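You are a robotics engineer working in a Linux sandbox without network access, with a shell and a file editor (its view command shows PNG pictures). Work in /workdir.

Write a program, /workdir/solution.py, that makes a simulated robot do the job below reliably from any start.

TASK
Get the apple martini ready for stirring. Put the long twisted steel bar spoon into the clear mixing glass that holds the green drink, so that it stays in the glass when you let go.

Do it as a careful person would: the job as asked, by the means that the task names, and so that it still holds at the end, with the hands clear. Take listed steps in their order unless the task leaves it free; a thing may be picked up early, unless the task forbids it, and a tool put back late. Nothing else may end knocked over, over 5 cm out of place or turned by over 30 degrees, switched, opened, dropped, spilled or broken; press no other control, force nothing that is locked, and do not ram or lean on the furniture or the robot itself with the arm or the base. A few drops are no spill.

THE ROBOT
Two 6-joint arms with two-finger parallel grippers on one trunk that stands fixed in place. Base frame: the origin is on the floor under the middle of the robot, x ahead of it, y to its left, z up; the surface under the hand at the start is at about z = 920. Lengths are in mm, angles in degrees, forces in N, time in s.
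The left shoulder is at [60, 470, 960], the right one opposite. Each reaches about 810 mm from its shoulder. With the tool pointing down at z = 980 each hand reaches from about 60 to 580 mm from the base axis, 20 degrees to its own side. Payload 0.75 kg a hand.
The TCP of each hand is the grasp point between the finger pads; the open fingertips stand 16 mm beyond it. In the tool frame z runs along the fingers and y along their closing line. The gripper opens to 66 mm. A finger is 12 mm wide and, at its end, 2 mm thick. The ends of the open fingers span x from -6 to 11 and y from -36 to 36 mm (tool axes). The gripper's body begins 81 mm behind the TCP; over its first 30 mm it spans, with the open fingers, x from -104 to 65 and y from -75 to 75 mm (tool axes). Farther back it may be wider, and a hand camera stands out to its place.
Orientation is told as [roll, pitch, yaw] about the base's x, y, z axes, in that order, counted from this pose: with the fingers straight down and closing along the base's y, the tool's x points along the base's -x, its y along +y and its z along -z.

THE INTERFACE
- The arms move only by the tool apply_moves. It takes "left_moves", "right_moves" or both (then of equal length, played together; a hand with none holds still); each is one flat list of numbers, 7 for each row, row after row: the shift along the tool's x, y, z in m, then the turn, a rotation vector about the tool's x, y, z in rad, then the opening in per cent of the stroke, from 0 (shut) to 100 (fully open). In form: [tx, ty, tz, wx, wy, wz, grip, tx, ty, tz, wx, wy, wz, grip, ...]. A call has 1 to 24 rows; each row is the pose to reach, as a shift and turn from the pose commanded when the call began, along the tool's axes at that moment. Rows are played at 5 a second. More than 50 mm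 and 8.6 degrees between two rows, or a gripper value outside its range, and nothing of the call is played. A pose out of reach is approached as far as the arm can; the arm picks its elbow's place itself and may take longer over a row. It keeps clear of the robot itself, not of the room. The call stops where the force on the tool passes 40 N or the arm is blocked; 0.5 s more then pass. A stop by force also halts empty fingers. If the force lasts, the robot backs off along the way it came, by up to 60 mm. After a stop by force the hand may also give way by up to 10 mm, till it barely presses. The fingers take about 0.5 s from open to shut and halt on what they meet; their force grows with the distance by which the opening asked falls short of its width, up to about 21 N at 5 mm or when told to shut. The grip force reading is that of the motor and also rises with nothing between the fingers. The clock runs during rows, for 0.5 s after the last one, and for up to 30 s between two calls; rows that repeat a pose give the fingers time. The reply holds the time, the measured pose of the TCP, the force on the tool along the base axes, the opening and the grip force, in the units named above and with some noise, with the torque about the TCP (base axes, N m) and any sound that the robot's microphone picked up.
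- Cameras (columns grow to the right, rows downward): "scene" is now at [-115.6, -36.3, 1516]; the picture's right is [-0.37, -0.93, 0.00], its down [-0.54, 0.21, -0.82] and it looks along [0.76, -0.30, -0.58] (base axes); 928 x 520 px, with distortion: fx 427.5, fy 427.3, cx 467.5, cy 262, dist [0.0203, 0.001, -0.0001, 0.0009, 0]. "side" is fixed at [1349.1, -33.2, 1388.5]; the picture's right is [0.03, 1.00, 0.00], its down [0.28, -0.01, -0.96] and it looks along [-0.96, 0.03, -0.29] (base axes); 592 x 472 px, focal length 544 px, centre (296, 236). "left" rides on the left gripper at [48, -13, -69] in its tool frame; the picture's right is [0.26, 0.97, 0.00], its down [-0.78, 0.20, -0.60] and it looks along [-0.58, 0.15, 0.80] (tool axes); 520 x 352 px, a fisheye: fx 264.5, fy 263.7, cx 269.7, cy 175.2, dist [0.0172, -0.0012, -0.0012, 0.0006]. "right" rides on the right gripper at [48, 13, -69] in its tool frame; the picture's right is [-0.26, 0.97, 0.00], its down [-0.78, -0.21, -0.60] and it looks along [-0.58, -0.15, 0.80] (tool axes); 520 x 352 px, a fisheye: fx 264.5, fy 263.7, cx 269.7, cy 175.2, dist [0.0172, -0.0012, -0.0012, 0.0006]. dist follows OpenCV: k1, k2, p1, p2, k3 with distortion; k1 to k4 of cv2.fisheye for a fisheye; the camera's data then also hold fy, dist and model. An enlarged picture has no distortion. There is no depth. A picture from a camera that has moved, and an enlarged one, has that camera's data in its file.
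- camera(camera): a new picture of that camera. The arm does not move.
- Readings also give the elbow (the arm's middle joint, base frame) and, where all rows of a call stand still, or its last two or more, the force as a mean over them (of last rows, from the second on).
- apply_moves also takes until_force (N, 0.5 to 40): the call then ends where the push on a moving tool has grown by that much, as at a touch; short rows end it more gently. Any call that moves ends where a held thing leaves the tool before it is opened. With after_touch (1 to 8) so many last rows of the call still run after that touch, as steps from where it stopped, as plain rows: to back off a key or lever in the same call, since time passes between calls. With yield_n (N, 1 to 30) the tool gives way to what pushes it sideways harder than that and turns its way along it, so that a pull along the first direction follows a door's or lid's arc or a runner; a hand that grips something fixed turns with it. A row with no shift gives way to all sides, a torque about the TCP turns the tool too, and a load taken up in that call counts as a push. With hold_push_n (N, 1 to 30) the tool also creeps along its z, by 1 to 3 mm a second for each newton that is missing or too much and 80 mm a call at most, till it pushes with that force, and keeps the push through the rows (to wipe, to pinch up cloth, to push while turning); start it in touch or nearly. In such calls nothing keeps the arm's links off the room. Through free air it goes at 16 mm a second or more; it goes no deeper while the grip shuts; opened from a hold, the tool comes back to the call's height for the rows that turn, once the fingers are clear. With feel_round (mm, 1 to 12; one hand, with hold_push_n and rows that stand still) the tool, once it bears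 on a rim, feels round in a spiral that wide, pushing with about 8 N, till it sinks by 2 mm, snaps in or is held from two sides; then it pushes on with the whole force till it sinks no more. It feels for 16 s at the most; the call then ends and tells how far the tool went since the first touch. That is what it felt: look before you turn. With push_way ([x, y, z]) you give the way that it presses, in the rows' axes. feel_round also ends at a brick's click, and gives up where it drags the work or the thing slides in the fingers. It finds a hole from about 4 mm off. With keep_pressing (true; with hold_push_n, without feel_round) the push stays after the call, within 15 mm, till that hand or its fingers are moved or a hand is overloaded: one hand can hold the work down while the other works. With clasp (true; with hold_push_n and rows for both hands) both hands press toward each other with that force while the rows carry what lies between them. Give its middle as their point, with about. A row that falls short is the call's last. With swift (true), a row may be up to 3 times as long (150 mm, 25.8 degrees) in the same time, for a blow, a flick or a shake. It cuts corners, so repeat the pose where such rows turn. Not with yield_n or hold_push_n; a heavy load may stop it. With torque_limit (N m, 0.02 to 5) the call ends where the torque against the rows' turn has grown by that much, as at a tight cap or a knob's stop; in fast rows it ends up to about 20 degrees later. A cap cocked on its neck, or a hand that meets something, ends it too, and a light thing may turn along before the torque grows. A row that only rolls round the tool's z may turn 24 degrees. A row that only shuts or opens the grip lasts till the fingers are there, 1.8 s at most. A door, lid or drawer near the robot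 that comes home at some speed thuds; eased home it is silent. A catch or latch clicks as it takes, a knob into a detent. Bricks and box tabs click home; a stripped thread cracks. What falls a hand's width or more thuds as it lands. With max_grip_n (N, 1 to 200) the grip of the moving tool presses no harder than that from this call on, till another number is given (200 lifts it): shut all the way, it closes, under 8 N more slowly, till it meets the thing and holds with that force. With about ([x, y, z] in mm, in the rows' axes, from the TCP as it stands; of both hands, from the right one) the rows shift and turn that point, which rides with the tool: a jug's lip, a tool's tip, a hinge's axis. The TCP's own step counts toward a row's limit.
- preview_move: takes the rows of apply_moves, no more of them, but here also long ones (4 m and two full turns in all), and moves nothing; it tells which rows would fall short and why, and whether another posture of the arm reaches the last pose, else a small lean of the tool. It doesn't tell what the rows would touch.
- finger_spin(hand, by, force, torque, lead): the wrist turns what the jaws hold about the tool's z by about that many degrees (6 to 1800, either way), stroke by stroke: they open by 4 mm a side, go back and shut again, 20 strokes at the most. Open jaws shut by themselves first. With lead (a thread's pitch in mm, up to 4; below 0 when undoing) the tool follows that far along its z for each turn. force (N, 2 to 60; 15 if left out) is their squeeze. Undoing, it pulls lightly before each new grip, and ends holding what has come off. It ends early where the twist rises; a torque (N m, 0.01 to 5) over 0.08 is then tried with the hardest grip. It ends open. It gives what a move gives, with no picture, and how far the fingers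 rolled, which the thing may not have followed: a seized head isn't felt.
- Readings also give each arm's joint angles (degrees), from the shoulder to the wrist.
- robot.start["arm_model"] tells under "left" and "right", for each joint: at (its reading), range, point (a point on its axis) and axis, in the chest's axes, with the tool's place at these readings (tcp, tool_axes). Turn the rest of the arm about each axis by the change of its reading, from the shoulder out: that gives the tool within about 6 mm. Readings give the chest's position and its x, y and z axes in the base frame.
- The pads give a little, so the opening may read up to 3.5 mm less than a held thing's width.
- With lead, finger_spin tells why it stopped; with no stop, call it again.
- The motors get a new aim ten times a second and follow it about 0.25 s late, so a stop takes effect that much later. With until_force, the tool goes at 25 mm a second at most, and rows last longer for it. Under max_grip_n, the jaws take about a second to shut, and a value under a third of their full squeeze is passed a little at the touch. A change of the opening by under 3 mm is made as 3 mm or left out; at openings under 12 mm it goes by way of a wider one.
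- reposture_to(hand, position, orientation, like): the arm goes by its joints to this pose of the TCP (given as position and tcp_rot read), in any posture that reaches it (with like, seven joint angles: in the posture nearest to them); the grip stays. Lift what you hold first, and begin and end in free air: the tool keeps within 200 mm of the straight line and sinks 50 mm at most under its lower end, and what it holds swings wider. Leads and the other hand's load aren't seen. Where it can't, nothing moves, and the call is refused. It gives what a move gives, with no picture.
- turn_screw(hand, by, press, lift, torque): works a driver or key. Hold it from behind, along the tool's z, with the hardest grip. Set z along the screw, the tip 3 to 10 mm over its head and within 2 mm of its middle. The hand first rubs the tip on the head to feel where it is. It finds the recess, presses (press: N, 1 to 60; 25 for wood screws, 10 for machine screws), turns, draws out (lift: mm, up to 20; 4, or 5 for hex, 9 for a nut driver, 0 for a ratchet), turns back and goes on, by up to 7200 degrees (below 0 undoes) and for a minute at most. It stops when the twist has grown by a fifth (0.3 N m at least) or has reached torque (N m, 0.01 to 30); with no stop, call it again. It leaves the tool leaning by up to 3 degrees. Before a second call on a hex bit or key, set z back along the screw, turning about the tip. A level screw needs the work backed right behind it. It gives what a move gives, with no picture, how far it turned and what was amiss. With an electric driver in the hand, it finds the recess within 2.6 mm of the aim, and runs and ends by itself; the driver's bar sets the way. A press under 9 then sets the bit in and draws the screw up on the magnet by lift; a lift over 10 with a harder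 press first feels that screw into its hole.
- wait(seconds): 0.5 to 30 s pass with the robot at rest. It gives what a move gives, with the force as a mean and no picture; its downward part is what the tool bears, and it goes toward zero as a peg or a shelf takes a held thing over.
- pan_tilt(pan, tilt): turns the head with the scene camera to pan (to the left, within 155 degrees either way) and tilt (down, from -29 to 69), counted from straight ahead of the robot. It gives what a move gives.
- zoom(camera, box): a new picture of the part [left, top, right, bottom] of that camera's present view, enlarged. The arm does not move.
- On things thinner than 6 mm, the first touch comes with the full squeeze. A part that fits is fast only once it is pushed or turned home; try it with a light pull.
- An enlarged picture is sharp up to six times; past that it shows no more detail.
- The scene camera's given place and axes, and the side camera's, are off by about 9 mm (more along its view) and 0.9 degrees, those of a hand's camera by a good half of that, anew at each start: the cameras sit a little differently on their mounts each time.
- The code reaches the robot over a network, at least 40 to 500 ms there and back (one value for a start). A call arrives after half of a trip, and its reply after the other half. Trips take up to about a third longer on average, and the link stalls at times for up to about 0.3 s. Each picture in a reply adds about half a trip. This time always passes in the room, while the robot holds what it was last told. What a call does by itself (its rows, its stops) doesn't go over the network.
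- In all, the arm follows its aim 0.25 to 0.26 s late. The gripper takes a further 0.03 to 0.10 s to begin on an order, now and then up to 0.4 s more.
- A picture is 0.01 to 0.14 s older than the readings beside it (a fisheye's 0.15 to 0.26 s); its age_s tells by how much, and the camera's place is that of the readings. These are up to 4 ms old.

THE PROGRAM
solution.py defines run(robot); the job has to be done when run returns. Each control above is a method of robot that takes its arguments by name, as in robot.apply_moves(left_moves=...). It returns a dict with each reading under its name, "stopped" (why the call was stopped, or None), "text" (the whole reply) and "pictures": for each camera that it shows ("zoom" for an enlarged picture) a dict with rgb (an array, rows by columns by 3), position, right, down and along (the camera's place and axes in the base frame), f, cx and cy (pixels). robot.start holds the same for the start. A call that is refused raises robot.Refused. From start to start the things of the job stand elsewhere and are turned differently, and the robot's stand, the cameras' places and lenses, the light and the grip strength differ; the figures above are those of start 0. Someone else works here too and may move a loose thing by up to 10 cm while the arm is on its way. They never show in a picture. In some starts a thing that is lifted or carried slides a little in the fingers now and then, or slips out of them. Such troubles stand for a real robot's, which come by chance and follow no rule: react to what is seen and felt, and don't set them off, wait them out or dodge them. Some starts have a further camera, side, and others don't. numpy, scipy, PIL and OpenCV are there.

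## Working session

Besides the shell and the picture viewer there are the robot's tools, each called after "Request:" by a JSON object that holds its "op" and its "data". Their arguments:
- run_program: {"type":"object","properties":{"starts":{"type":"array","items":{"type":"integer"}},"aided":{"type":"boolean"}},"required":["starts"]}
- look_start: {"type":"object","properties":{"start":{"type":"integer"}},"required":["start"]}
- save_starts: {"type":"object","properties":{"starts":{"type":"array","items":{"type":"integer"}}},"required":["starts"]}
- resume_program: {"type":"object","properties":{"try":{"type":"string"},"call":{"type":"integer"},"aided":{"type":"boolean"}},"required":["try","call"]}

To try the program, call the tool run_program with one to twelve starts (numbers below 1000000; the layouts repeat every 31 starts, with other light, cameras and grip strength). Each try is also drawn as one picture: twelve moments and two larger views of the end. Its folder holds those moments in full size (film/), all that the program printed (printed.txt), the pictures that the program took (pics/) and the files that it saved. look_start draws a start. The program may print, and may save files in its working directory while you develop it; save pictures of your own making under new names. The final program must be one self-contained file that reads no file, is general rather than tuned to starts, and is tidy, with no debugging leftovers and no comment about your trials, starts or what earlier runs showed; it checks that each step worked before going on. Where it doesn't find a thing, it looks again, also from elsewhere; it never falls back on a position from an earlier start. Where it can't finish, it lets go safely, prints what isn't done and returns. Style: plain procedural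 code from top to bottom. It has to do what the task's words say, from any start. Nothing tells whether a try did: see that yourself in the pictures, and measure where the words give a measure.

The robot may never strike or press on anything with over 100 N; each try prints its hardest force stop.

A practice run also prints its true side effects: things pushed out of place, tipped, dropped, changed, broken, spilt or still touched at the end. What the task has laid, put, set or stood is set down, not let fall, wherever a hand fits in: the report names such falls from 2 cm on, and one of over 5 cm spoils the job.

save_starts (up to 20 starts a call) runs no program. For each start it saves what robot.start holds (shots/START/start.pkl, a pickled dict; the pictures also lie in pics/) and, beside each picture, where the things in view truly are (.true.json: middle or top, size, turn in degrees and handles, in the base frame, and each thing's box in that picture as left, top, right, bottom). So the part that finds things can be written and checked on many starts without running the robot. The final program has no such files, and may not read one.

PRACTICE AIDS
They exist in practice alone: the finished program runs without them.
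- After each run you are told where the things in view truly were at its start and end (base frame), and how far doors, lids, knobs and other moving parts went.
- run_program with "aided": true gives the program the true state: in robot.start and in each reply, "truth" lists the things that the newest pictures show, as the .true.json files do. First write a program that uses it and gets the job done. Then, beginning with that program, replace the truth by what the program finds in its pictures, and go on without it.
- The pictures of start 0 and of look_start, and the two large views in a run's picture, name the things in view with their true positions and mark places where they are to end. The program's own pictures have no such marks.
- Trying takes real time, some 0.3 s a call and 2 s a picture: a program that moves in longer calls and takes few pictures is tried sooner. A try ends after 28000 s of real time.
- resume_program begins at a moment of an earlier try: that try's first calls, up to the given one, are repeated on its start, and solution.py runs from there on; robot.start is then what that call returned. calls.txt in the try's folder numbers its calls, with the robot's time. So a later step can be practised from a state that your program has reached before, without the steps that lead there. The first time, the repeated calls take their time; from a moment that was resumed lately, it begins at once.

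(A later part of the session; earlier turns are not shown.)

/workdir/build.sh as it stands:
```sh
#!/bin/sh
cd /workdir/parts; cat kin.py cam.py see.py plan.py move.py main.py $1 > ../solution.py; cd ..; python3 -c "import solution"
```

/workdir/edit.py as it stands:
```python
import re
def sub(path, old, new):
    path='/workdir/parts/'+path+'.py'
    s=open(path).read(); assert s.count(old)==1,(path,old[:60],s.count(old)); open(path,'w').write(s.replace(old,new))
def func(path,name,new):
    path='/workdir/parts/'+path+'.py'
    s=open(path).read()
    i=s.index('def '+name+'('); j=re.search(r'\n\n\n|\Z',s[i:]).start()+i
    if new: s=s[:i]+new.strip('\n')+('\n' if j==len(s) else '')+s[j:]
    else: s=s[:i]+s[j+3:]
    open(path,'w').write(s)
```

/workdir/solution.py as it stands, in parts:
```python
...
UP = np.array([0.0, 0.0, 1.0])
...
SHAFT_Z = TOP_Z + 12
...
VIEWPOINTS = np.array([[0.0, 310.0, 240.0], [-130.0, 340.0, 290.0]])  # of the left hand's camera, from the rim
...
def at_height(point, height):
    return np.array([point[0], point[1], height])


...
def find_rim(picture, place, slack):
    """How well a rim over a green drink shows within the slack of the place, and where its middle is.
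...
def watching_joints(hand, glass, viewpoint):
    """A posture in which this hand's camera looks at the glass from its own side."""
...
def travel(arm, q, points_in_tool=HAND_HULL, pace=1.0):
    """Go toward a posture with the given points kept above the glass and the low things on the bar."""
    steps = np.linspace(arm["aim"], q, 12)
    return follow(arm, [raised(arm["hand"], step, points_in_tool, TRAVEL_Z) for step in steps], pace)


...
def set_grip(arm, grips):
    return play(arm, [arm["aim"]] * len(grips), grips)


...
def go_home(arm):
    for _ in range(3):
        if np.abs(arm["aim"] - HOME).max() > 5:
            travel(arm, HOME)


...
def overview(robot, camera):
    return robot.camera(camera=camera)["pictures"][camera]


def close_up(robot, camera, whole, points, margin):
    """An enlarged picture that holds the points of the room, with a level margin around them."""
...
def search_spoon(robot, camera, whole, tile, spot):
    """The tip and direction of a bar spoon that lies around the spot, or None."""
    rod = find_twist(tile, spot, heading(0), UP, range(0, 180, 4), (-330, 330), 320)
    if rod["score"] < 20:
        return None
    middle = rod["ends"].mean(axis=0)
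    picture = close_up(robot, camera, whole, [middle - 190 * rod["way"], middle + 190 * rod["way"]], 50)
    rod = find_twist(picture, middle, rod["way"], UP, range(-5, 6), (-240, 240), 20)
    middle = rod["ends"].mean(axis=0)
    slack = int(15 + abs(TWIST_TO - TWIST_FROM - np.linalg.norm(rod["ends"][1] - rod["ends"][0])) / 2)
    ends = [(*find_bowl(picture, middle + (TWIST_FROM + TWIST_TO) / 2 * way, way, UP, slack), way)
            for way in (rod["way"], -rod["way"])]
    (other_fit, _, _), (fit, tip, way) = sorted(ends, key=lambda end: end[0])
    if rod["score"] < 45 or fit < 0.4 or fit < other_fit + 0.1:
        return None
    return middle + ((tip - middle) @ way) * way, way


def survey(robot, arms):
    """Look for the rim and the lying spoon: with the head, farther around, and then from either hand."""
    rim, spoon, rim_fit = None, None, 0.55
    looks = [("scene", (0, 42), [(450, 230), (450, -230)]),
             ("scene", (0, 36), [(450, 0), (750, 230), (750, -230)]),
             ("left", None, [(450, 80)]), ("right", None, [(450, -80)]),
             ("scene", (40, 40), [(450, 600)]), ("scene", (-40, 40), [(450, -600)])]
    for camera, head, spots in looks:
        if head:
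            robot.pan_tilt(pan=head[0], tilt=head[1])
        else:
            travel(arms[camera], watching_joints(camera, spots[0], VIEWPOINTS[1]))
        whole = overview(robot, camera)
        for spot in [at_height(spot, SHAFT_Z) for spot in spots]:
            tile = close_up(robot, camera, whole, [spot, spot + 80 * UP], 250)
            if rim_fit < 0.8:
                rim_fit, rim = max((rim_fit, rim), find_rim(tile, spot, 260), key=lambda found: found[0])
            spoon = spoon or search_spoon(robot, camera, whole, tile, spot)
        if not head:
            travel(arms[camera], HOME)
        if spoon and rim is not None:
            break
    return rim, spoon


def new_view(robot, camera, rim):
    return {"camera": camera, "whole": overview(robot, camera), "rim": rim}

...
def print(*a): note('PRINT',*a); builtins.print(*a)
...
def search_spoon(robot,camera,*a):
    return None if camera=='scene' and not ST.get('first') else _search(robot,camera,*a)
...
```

```bash
cd /workdir && python3 - <<'EOF'
from edit import *
sub('main','if rod["score"] < 20:','if rod["score"] < 12:')
sub('main','fit < 0.4 or fit < other_fit + 0.1','fit < 0.45 or fit < other_fit + 0.05')
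func('main','survey','''
def survey(robot, arms):
    """Look for the rim and the lying spoon: with the head, then more closely, from either hand, and farther around."""
    rim, spoon, rim_fit = None, None, 0.55
    looks = [("scene", (0, 42), 250, [(450, 230), (450, -230)]),
             ("scene", (0, 38), 160, list(itertools.product((350, 600), (0, 250, -250)))),
             ("left", None, 250, [(450, 80)]),
             ("right", None, 250, [(450, -80)]),
             ("scene", (30, 36), 250, [(450, 600), (800, 230)]),
             ("scene", (-30, 36), 250, [(450, -600), (800, -230)])]
    for camera, head, margin, spots in looks:
        if head:
            robot.pan_tilt(pan=head[0], tilt=head[1])
        else:
            travel(arms[camera], watching_joints(camera, spots[0], VIEWPOINTS[1]))
        whole = overview(robot, camera)
        for spot in [at_height(spot, SHAFT_Z) for spot in spots]:
            tile = close_up(robot, camera, whole, [spot, spot + 80 * UP], margin)
            if rim_fit < 0.8:
                rim_fit, rim = max((rim_fit, rim), find_rim(tile, spot, margin + 10), key=lambda found: found[0])
            spoon = spoon or search_spoon(robot, camera, whole, tile, spot)
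        if not head:
            go_home(arms[camera])
        if spoon and rim is not None:
            break
    return rim, spoon
''')
EOF
./build.sh && awk 'length>120{print FILENAME": "FNR": "length}' solution.py; python3 - <<'EOF'
import ast,re
s=open('/workdir/solution.py').read(); t=ast.parse(s)
names=[n.name for n in t.body if isinstance(n,ast.FunctionDef)]+[x.id for n in t.body if isinstance(n,ast.Assign) for x in ast.walk(n.targets[0]) if isinstance(x,ast.Name)]
print('unused',[n for n in names if len(re.findall(r'\b'+n+r'\b',s))<2])
for f in t.body:
    if isinstance(f,ast.FunctionDef):
        st={x.id for x in ast.walk(f) if isinstance(x,ast.Name) and isinstance(x.ctx,ast.Store)}|{a.arg for a in f.args.args}
        ld={x.id for x in ast.walk(f) if isinstance(x,ast.Name) and isinstance(x.ctx,ast.Load)}
        if st-ld-{'_'} or st&set(names): print(f.name,'unused',st-ld-{'_'},'shadow',st&set(names))
print(len(s.split('\n')), '\n\n\n\n' in s)
EOF
sed -n '1,58p' solution.py; sed -n '/^# Picking the spoon up/,$p' solution.py
```

```text
unused ['run']
best_placing unused set() shadow {'facing'}
926 False
"""Put the twisted bar spoon into the mixing glass that holds the green drink.

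One hand pinches the shaft, turns the spoon upright and lowers it into the glass, while the head
and the other hand watch. Lengths are in mm and angles in degrees, in the base frame unless a
name says otherwise. A "way" is a unit direction; the spoon's runs toward its bowl.
"""
import itertools

import cv2
import numpy as np
from scipy import optimize
from scipy.spatial.transform import Rotation

UP = np.array([0.0, 0.0, 1.0])
TOP_Z = 920.0

# The spoon. Places on it count from the bowl's tip.
SPOON_LENGTH = 274.0
BOWL_HALF_LENGTH = 21
TWIST_FROM, TWIST_TO = 54, 261
TWIST_PITCH = 9.6
SHAFT_Z = TOP_Z + 12

# The mixing glass.
RIM_RADIUS = 43.0
RIM_Z = TOP_Z + 130
FLOOR_Z = TOP_Z + 11
DRINK_Z = FLOOR_Z + 20

# The arms. PINCH, where the shaft is held, and HAND_HULL, the hand's outside, are in the tool frame.
SHOULDER = {"left": np.array([60.0, 470.0, 960.0]), "right": np.array([60.0, -470.0, 960.0])}
UPPER_ARM, FOREARM, HAND = 305.9, 300.0, 200.0
UPPER_ARM_BEND = 11.3
JOINT_LOW = np.array([-170.0, -100.0, 30.0, -165.0, -98.0, -162.0])
JOINT_HIGH = np.array([170.0, 66.0, 165.0, 165.0, 122.0, 162.0])
HOME = np.array([0.0, -19.0, 91.0, 0.0, 108.0, 0.0])
PINCH = np.array([0.0, 0.0, 6.0])
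HAND_HULL = np.array(
    [[x, y, 16] for x in (-8, 8) for y in (-22, 22)]
    + [[x, y, -35] for x in (-20, 20) for y in (-50, 50)]
    + [[x, y, z] for x in (-40, 0, 35, 65) for y in (-75, -38, 0, 38, 75) for z in (-81, -111)]
    + [[55, y, -62] for y in (-25, 25)]
    + [[-104, y, z] for y in (-35, 35) for z in (-81, -140)]
    + [[x, y, z] for x in (-45, 45) for y in (-45, 45) for z in (-160, -220)], float)

# How the job is done.
ATTEMPTS = 14
SHORTEST_HOLD = 180  # from the tip to the pinch, so that the hand stays above the rim
LEAN = 18  # of the spoon when it is let go
CLEAR_SIGHT = 40  # between the fingers and the head's line of sight, so that the hand doesn't hide the spoon
TRAVEL_Z = RIM_Z + 65
VIEWPOINTS = np.array([[0.0, 310.0, 240.0], [-130.0, 340.0, 290.0]])  # of the left hand's camera, from the rim


# Geometry and kinematics

def unit(v):
    return v / np.linalg.norm(v)
# Picking the spoon up

def look_between_fingers(arm, place, way):
    """The tip and direction of the spoon that lies at the place, by the hand's camera, or None.

    That camera sees the far end of the twist. The twist's even pitch shows how the hand truly stands over it."""
    picture = overview(arm["robot"], arm["hand"])

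    def best_rod(origin, way, rises, slopes, turns, half_width):
        tilts = [turn(np.cross(UP, way), slope) for slope in slopes]
        rod = max((find_twist(picture, origin + rise * UP, tilt @ way, tilt @ UP, turns, (-190, 150), half_width)
                   for rise in rises for tilt in tilts), key=lambda rod: rod["score"])
        return rod["score"], at_height(rod["ends"][0], SHAFT_Z), unit(at_height(rod["way"], 0))
    _, end, way = best_rod(place, way, [0], (-5, 0, 5), range(-12, 13, 2), 65)
    score, end, way = best_rod(end + ((place - end) @ way) * way, way, range(-15, 16, 5), range(-8, 9, 2), (-1, 1), 12)
    return (end + TWIST_TO * way, way) if score > 13 else None


def reach_shaft(arm, grasp, spoon, scene, doubt):
    """Bring the open fingers down around the shaft, looking at each stage.

    Give the place to pinch, the spoon's way, the length from there to the tip and the sum of the corrections;
    or None if the glass has been moved, or the spoon by more than the doubt."""
    hand, (length, angle, _), q, (tip, way) = arm["hand"], grasp["hold"], grasp["q"], spoon
    place, rim, offset = tip - length * way, scene["rim"], np.zeros(3)
    arm["grip"] = 100
    if not (travel(arm, q) and stands_still(arm["robot"], scene, rim)
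            and follow(arm, [raised(hand, q, PINCH, SHAFT_Z + 75)], 0.6)):
        return None
    for next_height in (40, 20, 0, None):
        seen = look_between_fingers(arm, place, way)
        if not (seen and stands_still(arm["robot"], scene, rim)):
            return None
        shift, way = seen[0] - length * seen[1] - place, seen[1]
        if grasp["hold"][0] < SHORTEST_HOLD:  # the twist's end is out of sight then
            shift -= (shift @ way) * way
        if np.linalg.norm(shift) > doubt:
            return None
        slide = np.clip(length + shift @ way, grasp["hold"][0] - 6, grasp["hold"][0] + 6) - length
        place, length, offset, doubt = place + shift - slide * way, length + slide, offset + shift, 35
        q = joints_near(hand, q, PINCH, place, pinch_axes(way, angle, grasp["roll"]))
        arm["grip"] = 100 if next_height == 40 else 72
        if next_height and not steer(arm, raised(hand, q, PINCH, SHAFT_Z + next_height)):
            return None
        if next_height == 0:
            pressed = lower_to_touch(arm, PINCH, SHAFT_Z - 30)
            if not (pressed and sink(arm, PINCH, 0.4 * abs(grasp["roll"]) - pressed)):
                return None
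    return place, way, length, offset


def pick_up(arm, grasp, spoon, scene, doubt):
    """Pinch the lying shaft and lift it. Give the job, which is what is known of the hold and the glass, or None."""
    reached = reach_shaft(arm, grasp, spoon, scene, doubt)
    if not reached:
        return None
    place, way, length, offset = reached
    pinch, axes = carried(arm["hand"], joints(arm), PINCH), pose_of_joints(arm["hand"], joints(arm))[1]
    if abs(np.cross(way, pinch - place)[2]) > 18:
        return None
    if not set_grip(arm, [54, 38, 24, 12, 0, 0, 0]):
        set_grip(arm, [0, 0, 0])
    if not holding(arm):
        return None
    angle = np.degrees(np.arctan2(way @ axes[:, 0], way @ axes[:, 2]))
    hold = np.array([length + (place - pinch) @ way, angle, 0])
    follow(arm, [raised(arm["hand"], arm["aim"], load_points(hold), TRAVEL_Z)], 0.5)
    if not holding(arm):
        return None
    return {"hold": hold, "seen_angle": angle, "glass": scene["rim"] + offset, "placing": None,
            "views": [scene], "viewpoints": itertools.cycle(VIEWPOINTS)}


# Putting the spoon into the glass

def hold_unchanged(arm, job):
    """Whether the spoon sits in the fingers as at the last look. If it has turned, the job gets its new angle."""
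    if not holding(arm):
        return False
    repeat, angle = find_held_angle(overview(arm["robot"], arm["hand"]), *pose_of_joints(arm["hand"], joints(arm)))
    if repeat < 0.5:
        return True
    change, job["seen_angle"] = min(abs(angle - job["seen_angle"]), abs(angle - job["hold"][1])), angle
    if change < 13:
        return True
    print("The spoon has turned in the fingers.")
    job["hold"][1] = angle
    return False


def views_of_glass(robot, job):
    """The views that show the rim now. The job's glass moves along if the head sees that it has been moved."""
    head, rim_before = job["views"][0], job["views"][0]["rim"]
    views = [view for view in job["views"] if find_rim_again(robot, view)]
    job["glass"] = job["glass"] + head["rim"] - rim_before
    return views


def pictures_near_glass(robot, job, points, margin):
    """Close pictures of the points from the views that show the rim, each aligned on the rim."""
    return [aligned(close_up(robot, view["camera"], view["whole"], points + view["rim"] - job["glass"], margin),
                    view["rim"], job["glass"]) for view in views_of_glass(robot, job)]


def watch(arm, job):
    """Bring this hand's camera to its next viewpoint and make that the job's second view."""
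    travel(arm, watching_joints(arm["hand"], job["glass"], next(job["viewpoints"])))
    job["views"][1:] = [new_view(arm["robot"], arm["hand"], job["glass"])]


def fit_hold(arm, job, shaft_marks, tip_marks):
    """The hold and the hand's level offset that agree best with what is known and with what is seen.

    A mark is the place of a camera and a point on its line of sight to the shaft or to the tip.
    The watching hand's camera may be rolled a little about its line of sight to the rim."""
    place, axes = pose_of_joints(arm["hand"], joints(arm))
    known, glass, head = np.append(job["hold"], [0, 0, 0]), job["glass"], job["views"][0]["whole"]["position"]

    def misfit(guess):
        tip, way = place + axes @ held_tip(guess[:3]) + at_height(guess[3:5], 0), axes @ held_way(*guess[1:3])

        def from_tip(eye, point):
            return glass + turn(glass - eye, 0 if np.allclose(eye, head, atol=5) else guess[5]) @ (point - glass) - tip
        sideways = [from_tip(eye, point) @ unit(np.cross(way, tip - eye)) for eye, point in shaft_marks]
        off_tip = [part for eye, point in tip_marks for part in np.cross(from_tip(eye, point), unit(tip - eye))]
        return np.append((guess - known) / [10, 8, 4, 12, 12, 4], np.array(sideways + off_tip) / 3)
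    best = optimize.least_squares(misfit, known, loss="soft_l1", f_scale=2).x
    return best[:3], at_height(best[3:5], 0)


def find_held_twist(picture, pinch, way, length, slack):
    """The twist of the held spoon, which may also slope toward the camera."""
    normal = facing(picture, pinch, way)
    tilts = [turn(np.cross(normal, way), slope) for slope in range(-21, 22, 7)]
    stretch = (length - SPOON_LENGTH - 10, length - 20)
    rods = [find_twist(picture, pinch, tilt @ way, tilt @ normal, range(-26, 27, 2), stretch, slack) for tilt in tilts]
    return max(rods, key=lambda rod: rod["score"])


def measure_spoon(arm, job, slack):
    """Correct the job's hold and glass by pictures of the held spoon and the rim.

    Give the evidence: one for each view that showed the spoon, and one more if any showed its bowl."""
    place, axes = pose_of_joints(arm["hand"], joints(arm))
    pinch, way, length = place + axes @ PINCH, axes @ held_way(*job["hold"][1:]), job["hold"][0]
    pictures = pictures_near_glass(arm["robot"], job, np.array([pinch - 70 * way, pinch + length * way]), slack + 10)
    rods = [find_held_twist(picture, pinch, way, length, slack) for picture in pictures]
    eyes = [picture["position"] for picture in pictures]
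    shaft_marks = [(eye, end) for eye, rod in zip(eyes, rods) if rod["score"] > 15 for end in rod["ends"]]
    if not shaft_marks:
        return 0
    hold, offset = fit_hold(arm, job, shaft_marks, [])
    tip, way = place + axes @ held_tip(hold) + offset, axes @ held_way(*hold[1:])
    bowls = [find_bowl(picture, tip, way, facing(picture, tip, way), slack) for picture in pictures]
    tip_marks = [(eye, seen) for eye, (fit, seen) in zip(eyes, bowls) if fit > 0.5]
    job["hold"], offset = fit_hold(arm, job, shaft_marks, tip_marks)
    job["glass"] = job["glass"] - offset
    return len({tuple(eye) for eye, _ in shaft_marks + tip_marks}) + bool(tip_marks)


def plan_placing(arm, job):
    job["placing"] = best_placing(arm["hand"], job["hold"], job["glass"], job["placing"])
    return job["placing"] is not None


def over_glass(arm, job, height):
    """The posture on the way into the glass at which the bowl's tip is at the height."""
    hand, tip = arm["hand"], held_tip(job["hold"])
    q = raised(hand, job["placing"]["q"], tip, height)
    share = np.clip((RIM_Z - height) / (RIM_Z - FLOOR_Z), 0.2, 1)
    target = at_height(job["glass"] + share * (job["placing"]["foot"] - job["glass"]), height)
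    return joints_near(hand, q, tip, target, pose_of_joints(hand, q)[1])


def line_up(arm, other, job, evidence):
    """Bring the bowl over the glass; tell whether the cameras then show it over the middle."""
    q = over_glass(arm, job, RIM_Z + 40)
    if np.abs(q - joints(arm)).max() > 15 or carried(arm["hand"], joints(arm), held_tip(job["hold"]))[2] < RIM_Z + 20:
        if not (travel(arm, q, load_points(job["hold"]), 0.8) and hold_unchanged(arm, job)):
            return False
    if not steer(arm, q):
        return False
    if len(job["views"]) == 1:
        watch(other, job)
    if measure_spoon(arm, job, 70) < evidence:
        watch(other, job)
        return False
    if not plan_placing(arm, job):
        return False
    miss = (carried(arm["hand"], joints(arm), held_tip(job["hold"])) - job["glass"])[:2]
    return np.linalg.norm(miss) < 14 and np.abs(over_glass(arm, job, RIM_Z + 40) - joints(arm)).max() < 15


def lower_in(arm, job):
    """Lower the bowl to the bottom of the glass. If it isn't inside on the way there, lift it again."""
    if all(steer(arm, over_glass(arm, job, height)) for height in (RIM_Z + 15, RIM_Z - 45, FLOOR_Z + 25)):
        unchanged = hold_unchanged(arm, job)
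        if holding(arm) and (measure_spoon(arm, job, 35) or unchanged):
            tip, pinch = carried(arm["hand"], joints(arm), np.array([held_tip(job["hold"]), PINCH]))
            at_rim = tip + (pinch - tip) * (RIM_Z - tip[2]) / (pinch[2] - tip[2])
            if tip[2] < RIM_Z - 60 and np.linalg.norm(at_rim - job["glass"]) < RIM_RADIUS + 3:
                lower_to_touch(arm, held_tip(job["hold"]), FLOOR_Z - 5)
                return True
    follow(arm, [raised(arm["hand"], arm["aim"], load_points(job["hold"]), TRAVEL_Z)], 0.4)
    return False


def put_in_glass(arm, other, job):
    """Carry the held spoon into the glass and let go of it there; tell whether that came about."""
    views_of_glass(arm["robot"], job)
    for evidence in [3] * 6 + [2] * 4:
        hold_unchanged(arm, job)
        if not (holding(arm) and plan_placing(arm, job)):
            return False
        if line_up(arm, other, job, evidence) and lower_in(arm, job):
            fingers = pose_of_joints(arm["hand"], arm["aim"])[1][:, 2]
            let_go(arm, 15 * UP - 130 * unit(at_height(fingers, min(fingers[2], 0))))
            return True
    return False


def views_of_standing_spoon(arms, job):
    """With both hands standing clear, how many of the three cameras see the same twisted rod lean out of the glass."""
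    robot = arms["left"]["robot"]
    for arm in arms.values():
        travel(arm, watching_joints(arm["hand"], job["glass"], VIEWPOINTS[1]))
    job["views"][1:] = [new_view(robot, hand, job["glass"]) for hand in arms]
    around = [[0, 0, -50], *([x, y, 115] for x in (-65, 65) for y in (-65, 65))]
    pictures = pictures_near_glass(robot, job, job["glass"] + around, 50)
    counts = []
    for degrees in range(0, 360, 15):
        rest, way = job["glass"] + (RIM_RADIUS - 5) * heading(degrees), unit(0.65 * heading(degrees) + UP)
        rods = [find_twist(picture, rest, way, facing(picture, rest, way), range(-6, 7, 2), (-80, 125), 10)
                for picture in pictures]
        counts.append(sum(rod["score"] > 22 for rod in rods))
    return max(counts)


# Laying the spoon down for a better grasp

def free_place(picture, hand, hold, way, glass):
    """A grasp posture that has the spoon on bare bar top, from where it can go into the glass, or None."""
    image = brightness(picture, glass)
    bare = np.median(sample(picture, image, plane_grid(at_height(glass, TOP_Z), heading(0), heading(90),
                                                       np.arange(-100, 100, 4), np.arange(-300, 300, 4)))[0])
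    options = []
    for x, y, swing in itertools.product(range(330, 531, 50), range(-200, 201, 50), range(-60, 61, 30)):
        along = turn(UP, swing) @ way
        patch = plane_grid([x, y, TOP_Z], along, np.cross(UP, along), np.arange(-170, 171, 4), np.arange(-48, 49, 4))
        if glass_gap(patch.reshape(-1, 3), glass) > 10:
            clutter = np.sqrt(np.mean((sample(picture, image, patch)[0] - bare) ** 2))
            tip = [x, y, SHAFT_Z] + SPOON_LENGTH / 2 * along
            for grasp in grasp_options(hand, tip, along, glass, [hold[0]], [np.clip(hold[1], 60, 120)])[:1]:
                cost = grasp["cost"] + 150 * clutter + 0.02 * abs(swing)
                options.append({**grasp, "cost": cost, "spoon": (tip, along)})
    options.sort(key=lambda option: option["cost"])
    for option in options[:8]:
        regrasp = best_grasp(*option["spoon"], glass)
        option["cost"] += regrasp["cost"] if regrasp else 100
    return min(options[:8], key=lambda option: option["cost"], default=None)


def lay_down(arm, job, way, grasp):
    """Lay the held spoon on a free place of the bar top, or else where it was grasped, and let go."""
    hold_unchanged(arm, job)
    q = (free_place(job["views"][0]["whole"], arm["hand"], job["hold"], way, job["glass"]) or grasp)["q"]
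    if any(travel(arm, q, load_points(job["hold"]), 0.8) for _ in range(3)) and holding(arm):
        follow(arm, [raised(arm["hand"], q, PINCH, SHAFT_Z + 25)], 0.3)
    if holding(arm):
        pressed = lower_to_touch(arm, PINCH, SHAFT_Z - 30)
        sink(arm, PINCH, -pressed - 8)
        let_go(arm, 60 * UP)


# The job

def attempt(arms, scene, spoon, misses):
    """Put the spoon into the glass, or lay it where that will be easier; tell whether it is in the glass."""
    direct = best_grasp(*spoon, scene["rim"]) if misses % 4 < 3 else None
    grasp = direct or interim_grasp(*spoon, scene["rim"])
    arm, other = arms[grasp["hand"]], arms["left" if grasp["hand"] == "right" else "right"]
    job = pick_up(arm, grasp, spoon, scene, 70 if misses else 42)
    if not job:
        print("The spoon is not in the hand; looking for it again.")
        set_grip(arm, [72, 72])
        return False
    if direct and put_in_glass(arm, other, job):
        return views_of_standing_spoon(arms, job) >= 1
    if not holding(arm):
        print("The spoon has slipped out of the fingers.")
        return views_of_standing_spoon(arms, job) >= 2
    print("Laying the spoon down to take it better.")
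    go_home(other)
    lay_down(arm, job, spoon[1], grasp)
    return False


def run(robot):
    arms = {hand: new_arm(robot, hand) for hand in SHOULDER}
    last_tip, misses = np.zeros(3), 0
    for _ in range(ATTEMPTS):
        rim, spoon = survey(robot, arms)
        if rim is None or not spoon:
            print("Not done: the", "mixing glass" if rim is None else "bar spoon", "was not found.")
            return
        if not interim_grasp(*spoon, rim):
            print("Not done: the bar spoon lies where no hand can take it.")
            return
        misses = misses + 1 if np.linalg.norm(spoon[0] - last_tip) < 10 else 0
        last_tip = spoon[0]
        robot.pan_tilt(pan=0, tilt=42)
        if attempt(arms, new_view(robot, "scene", rim), spoon, misses):
            print("The bar spoon stands in the mixing glass.")
            return
        for arm in arms.values():
            go_home(arm)
    print("Not done: the bar spoon is not in the mixing glass.")
```

```bash
cd /workdir && python3 - <<'EOF'
from edit import *
s=open('parts/plan.py').read().replace('facing','swing'); open('parts/plan.py','w').write(s)
sub('kin','''SHORTEST_HOLD = 180''','''NEAR_OPENING = 72  # per cent, for the last stretch down to the shaft
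SHORTEST_HOLD = 180''')
sub('main','else 72','else NEAR_OPENING')
sub('main','set_grip(arm, [72, 72])','set_grip(arm, [NEAR_OPENING] * 2)')
sub('main','''"""Carry the held spoon into the glass and let go of it there; tell whether that came about."""''','''"""Carry the held spoon into the glass and let go of it there; tell whether that came about.

    Less than the full evidence will do only after several looks from changing viewpoints."""''')
sub('main','''"""Put the spoon into the glass, or lay it where that will be easier; tell whether it is in the glass."""''','''"""Try to put the spoon into the glass; tell whether it stands there afterward.

    With no grasp that leads there, or after three misses on end, lay it where it will be easier to take."""''')
EOF
./build.sh && mkdir -p old/v17 && cp parts/*.py solution.py old/v17/ && grep -nE "pickle|open\(|truth|trace|Spy" solution.py; md5sum solution.py
```

```text
86:    return np.degrees(np.arccos(np.clip((np.trace(a.T @ b) - 1) / 2, -1, 1)))
9323ebdb46a290676e9a1fd5eb523ef0  solution.py
```

Request:
{"op": "run_program", "data": {"starts": [1000,1001,1002,1003,1004,1005,1006,1007,1008,1009,1010,1011]}}

```text
start 1000: the program ran to its end; ended at 99 s after 79 calls; force stops 0; side effects: none; picture: runs/017_start1000/film.png
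truly, at the start (base frame, mm): bar spoon middle [414.0, -44.0, 932.0], turned -111.0 degrees; mixing glass middle [571.0, 35.0, 985.0], turned 36.0 degrees; ice tongs middle [658.0, -415.0, 931.0], turned -87.0 degrees
truly, at the end (base frame, mm): bar spoon middle [552.0, 1.0, 1046.0], turned 68.0 degrees; mixing glass middle [571.0, 35.0, 985.0], turned 36.0 degrees; measuring teaspoon middle [649.0, 235.0, 923.0], turned -81.0 degrees; measuring jug middle [720.0, 423.0, 974.0], turned -78.0 degrees; ice tongs middle [658.0, -415.0, 931.0], turned -87.0 degrees
The bar spoon stands in the mixing glass.

start 1001: the program ran to its end; ended at 148 s after 90 calls; force stops 0; side effects: none; picture: runs/017_start1001/film.png
truly, at the start (base frame, mm): bar spoon middle [323.0, 209.0, 932.0], turned -74.0 degrees; mixing glass middle [404.0, -58.0, 985.0], turned 89.0 degrees; ice tongs middle [608.0, -365.0, 931.0], turned -87.0 degrees; measuring jug middle [670.0, 473.0, 974.0], turned -78.0 degrees; measuring teaspoon middle [599.0, 285.0, 923.0], turned -81.0 degrees
truly, at the end (base frame, mm): bar spoon middle [426.0, -84.0, 1047.0], turned 125.0 degrees; mixing glass middle [404.0, -58.0, 985.0], turned 89.0 degrees
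The spoon is not in the hand; looking for it again.
The bar spoon stands in the mixing glass.

start 1002: the program ran to its end; ended at 90 s after 77 calls; force stops 0; side effects: none; picture: runs/017_start1002/film.png
truly, at the start (base frame, mm): bar spoon middle [360.0, -201.0, 932.0], turned 124.0 degrees; mixing glass middle [451.0, 35.0, 985.0], turned 59.0 degrees; ice tongs middle [558.0, -465.0, 931.0], turned -87.0 degrees; measuring jug middle [620.0, 373.0, 974.0], turned -78.0 degrees; lemon half middle [615.0, 676.0, 932.0], turned -90.0 degrees; lemon half middle [585.0, 727.0, 932.0], turned 50.0 degrees
truly, at the end (base frame, mm): bar spoon middle [469.0, 64.0, 1047.0], turned -121.0 degrees; mixing glass middle [451.0, 35.0, 985.0], turned 59.0 degrees; measuring jug middle [620.0, 373.0, 974.0], turned -78.0 degrees; measuring teaspoon middle [549.0, 185.0, 923.0], turned -81.0 degrees
The bar spoon stands in the mixing glass.

start 1003: the program ran to its end; ended at 198 s after 116 calls; force stops 0; side effects: none; picture: runs/017_start1003/film.png
truly, at the start (base frame, mm): bar spoon middle [514.0, -198.0, 932.0], turned 90.0 degrees; mixing glass middle [376.0, -30.0, 985.0], turned -144.0 degrees; ice tongs middle [608.0, -415.0, 931.0], turned -87.0 degrees; measuring jug middle [670.0, 423.0, 974.0], turned -78.0 degrees
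truly, at the end (base frame, mm): bar spoon middle [397.0, -4.0, 1047.0], turned -126.0 degrees; mixing glass middle [376.0, -30.0, 985.0], turned -144.0 degrees
The spoon is not in the hand; looking for it again.
A move stopped early: stopped in row 13 (right hand): the held thing left the tool; the commanded pose is now the measured one
The spoon is not in the hand; looking for it again.
The bar spoon stands in the mixing glass.

start 1004: the program ran to its end; ended at 124 s after 97 calls; force stops 0; side effects: none; picture: runs/017_start1004/film.png
truly, at the start (base frame, mm): bar spoon middle [488.0, 154.0, 932.0], turned -176.0 degrees; mixing glass middle [418.0, 38.0, 985.0], turned -69.0 degrees; ice tongs middle [608.0, -365.0, 931.0], turned -87.0 degrees; measuring jug middle [670.0, 473.0, 974.0], turned -78.0 degrees; measuring teaspoon middle [599.0, 285.0, 923.0], turned -81.0 degrees
truly, at the end (base frame, mm): bar spoon middle [443.0, 14.0, 1047.0], turned 130.0 degrees; mixing glass middle [418.0, 38.0, 985.0], turned -69.0 degrees; measuring teaspoon middle [599.0, 285.0, 923.0], turned -81.0 degrees
The spoon is not in the hand; looking for it again.
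The bar spoon stands in the mixing glass.

start 1005: the program ran to its end; ended at 104 s after 71 calls; force stops 0; side effects: none; picture: runs/017_start1005/film.png
truly, at the start (base frame, mm): bar spoon middle [343.0, -232.0, 932.0], turned 73.0 degrees; mixing glass middle [499.0, -141.0, 985.0], turned -119.0 degrees; measuring jug middle [670.0, 423.0, 974.0], turned -78.0 degrees
truly, at the end (base frame, mm): bar spoon middle [527.0, -121.0, 1047.0], turned -142.0 degrees; mixing glass middle [499.0, -141.0, 985.0], turned -119.0 degrees; ice tongs middle [608.0, -415.0, 931.0], turned -87.0 degrees; measuring teaspoon middle [599.0, 235.0, 923.0], turned -81.0 degrees; measuring tablespoon middle [683.0, 226.0, 925.0], turned -86.0 degrees
The bar spoon stands in the mixing glass.

start 1006: the program ran to its end; ended at 125 s after 72 calls; force stops 0; side effects: none; picture: runs/017_start1006/film.png
truly, at the start (base frame, mm): bar spoon middle [314.0, -115.0, 932.0], turned 97.0 degrees; mixing glass middle [540.0, -139.0, 985.0], turned 135.0 degrees; ice tongs middle [608.0, -415.0, 931.0], turned -87.0 degrees; measuring jug middle [670.0, 423.0, 974.0], turned -78.0 degrees
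truly, at the end (base frame, mm): bar spoon middle [565.0, -116.0, 1047.0], turned -141.0 degrees; mixing glass middle [540.0, -139.0, 985.0], turned 135.0 degrees; measuring teaspoon middle [599.0, 235.0, 923.0], turned -81.0 degrees; ice tongs middle [608.0, -415.0, 931.0], turned -87.0 degrees; measuring tablespoon middle [682.0, 226.0, 925.0], turned -86.0 degrees
The bar spoon stands in the mixing glass.

start 1007: the program ran to its end; ended at 99 s after 68 calls; force stops 0; side effects: none; picture: runs/017_start1007/film.png
truly, at the start (base frame, mm): bar spoon middle [306.0, -87.0, 932.0], turned 92.0 degrees; mixing glass middle [412.0, -3.0, 985.0], turned -6.0 degrees; ice tongs middle [558.0, -365.0, 931.0], turned -87.0 degrees; measuring jug middle [620.0, 473.0, 974.0], turned -78.0 degrees; measuring teaspoon middle [549.0, 285.0, 923.0], turned -81.0 degrees
truly, at the end (base frame, mm): bar spoon middle [432.0, 24.0, 1047.0], turned -131.0 degrees; mixing glass middle [412.0, -3.0, 985.0], turned -6.0 degrees; measuring teaspoon middle [549.0, 285.0, 923.0], turned -81.0 degrees; ice tongs middle [558.0, -365.0, 931.0], turned -87.0 degrees
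The bar spoon stands in the mixing glass.

start 1008: the program ran to its end; ended at 122 s after 89 calls; force stops 0; side effects: none; picture: runs/017_start1008/film.png
truly, at the start (base frame, mm): bar spoon middle [366.0, -326.0, 932.0], turned 120.0 degrees; mixing glass middle [432.0, -48.0, 985.0], turned 171.0 degrees; ice tongs middle [558.0, -465.0, 931.0], turned -87.0 degrees; measuring jug middle [620.0, 373.0, 974.0], turned -78.0 degrees; lemon half middle [615.0, 676.0, 932.0], turned -90.0 degrees; lemon half middle [585.0, 727.0, 932.0], turned 50.0 degrees
truly, at the end (base frame, mm): bar spoon middle [451.0, -20.0, 1047.0], turned -128.0 degrees; mixing glass middle [432.0, -48.0, 985.0], turned 171.0 degrees; measuring teaspoon middle [549.0, 185.0, 923.0], turned -81.0 degrees; ice tongs middle [558.0, -465.0, 931.0], turned -87.0 degrees; measuring jug middle [620.0, 373.0, 974.0], turned -78.0 degrees
The spoon is not in the hand; looking for it again.
The bar spoon stands in the mixing glass.

start 1009: the program ran to its end; ended at 192 s after 139 calls; force stops 0; side effects: none; picture: runs/017_start1009/film.png
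truly, at the start (base frame, mm): bar spoon middle [536.0, -199.0, 932.0], turned -171.0 degrees; mixing glass middle [500.0, 2.0, 985.0], turned -22.0 degrees; ice tongs middle [608.0, -465.0, 931.0], turned -87.0 degrees; measuring jug middle [670.0, 373.0, 974.0], turned -78.0 degrees
truly, at the end (base frame, mm): bar spoon middle [487.0, -35.0, 1047.0], turned 80.0 degrees; mixing glass middle [500.0, 2.0, 985.0], turned -22.0 degrees; measuring jug middle [670.0, 373.0, 974.0], turned -78.0 degrees; measuring teaspoon middle [599.0, 185.0, 923.0], turned -81.0 degrees
A move stopped early: stopped in row 12 (right hand): the held thing left the tool; the commanded pose is now the measured one
The spoon is not in the hand; looking for it again.
A move stopped early: stopped in row 13 (right hand): the held thing left the tool; the commanded pose is now the measured one
The spoon is not in the hand; looking for it again.
The spoon has turned in the fingers.
The bar spoon stands in the mixing glass.

start 1010: the program ran to its end; ended at 82 s after 68 calls; force stops 0; side effects: none; picture: runs/017_start1010/film.png
truly, at the start (base frame, mm): bar spoon middle [517.0, -115.0, 932.0], turned 166.0 degrees; mixing glass middle [465.0, 54.0, 985.0], turned -30.0 degrees; ice tongs middle [608.0, -365.0, 931.0], turned -87.0 degrees; measuring jug middle [670.0, 473.0, 974.0], turned -78.0 degrees; measuring teaspoon middle [599.0, 285.0, 923.0], turned -81.0 degrees
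truly, at the end (base frame, mm): bar spoon middle [454.0, 17.0, 1046.0], turned 77.0 degrees; mixing glass middle [465.0, 54.0, 985.0], turned -30.0 degrees; ice tongs middle [608.0, -365.0, 931.0], turned -87.0 degrees; measuring teaspoon middle [599.0, 285.0, 923.0], turned -81.0 degrees
The bar spoon stands in the mixing glass.

start 1011: the program ran to its end; ended at 117 s after 93 calls; force stops 0; side effects: none; picture: runs/017_start1011/film.png
truly, at the start (base frame, mm): bar spoon middle [504.0, -164.0, 932.0], turned 133.0 degrees; mixing glass middle [466.0, 61.0, 985.0], turned -51.0 degrees; ice tongs middle [608.0, -465.0, 931.0], turned -87.0 degrees; measuring jug middle [670.0, 373.0, 974.0], turned -78.0 degrees
truly, at the end (base frame, mm): bar spoon middle [459.0, 95.0, 1047.0], turned -83.0 degrees; mixing glass middle [466.0, 61.0, 985.0], turned -51.0 degrees; measuring jug middle [670.0, 373.0, 974.0], turned -78.0 degrees
The spoon is not in the hand; looking for it again.
The bar spoon stands in the mixing glass.
```

```bash
cd /workdir && md5sum solution.py && ls runs | tail -15 && ls runs/017_start1009
```

```text
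9323ebdb46a290676e9a1fd5eb523ef0  solution.py
016_start68
016_start73
016_start81
017_start1000
017_start1001
017_start1002
017_start1003
017_start1004
017_start1005
017_start1006
017_start1007
017_start1008
017_start1009
017_start1010
017_start1011
calls.txt
film
film.png
pics
printed.txt
solution.py
```

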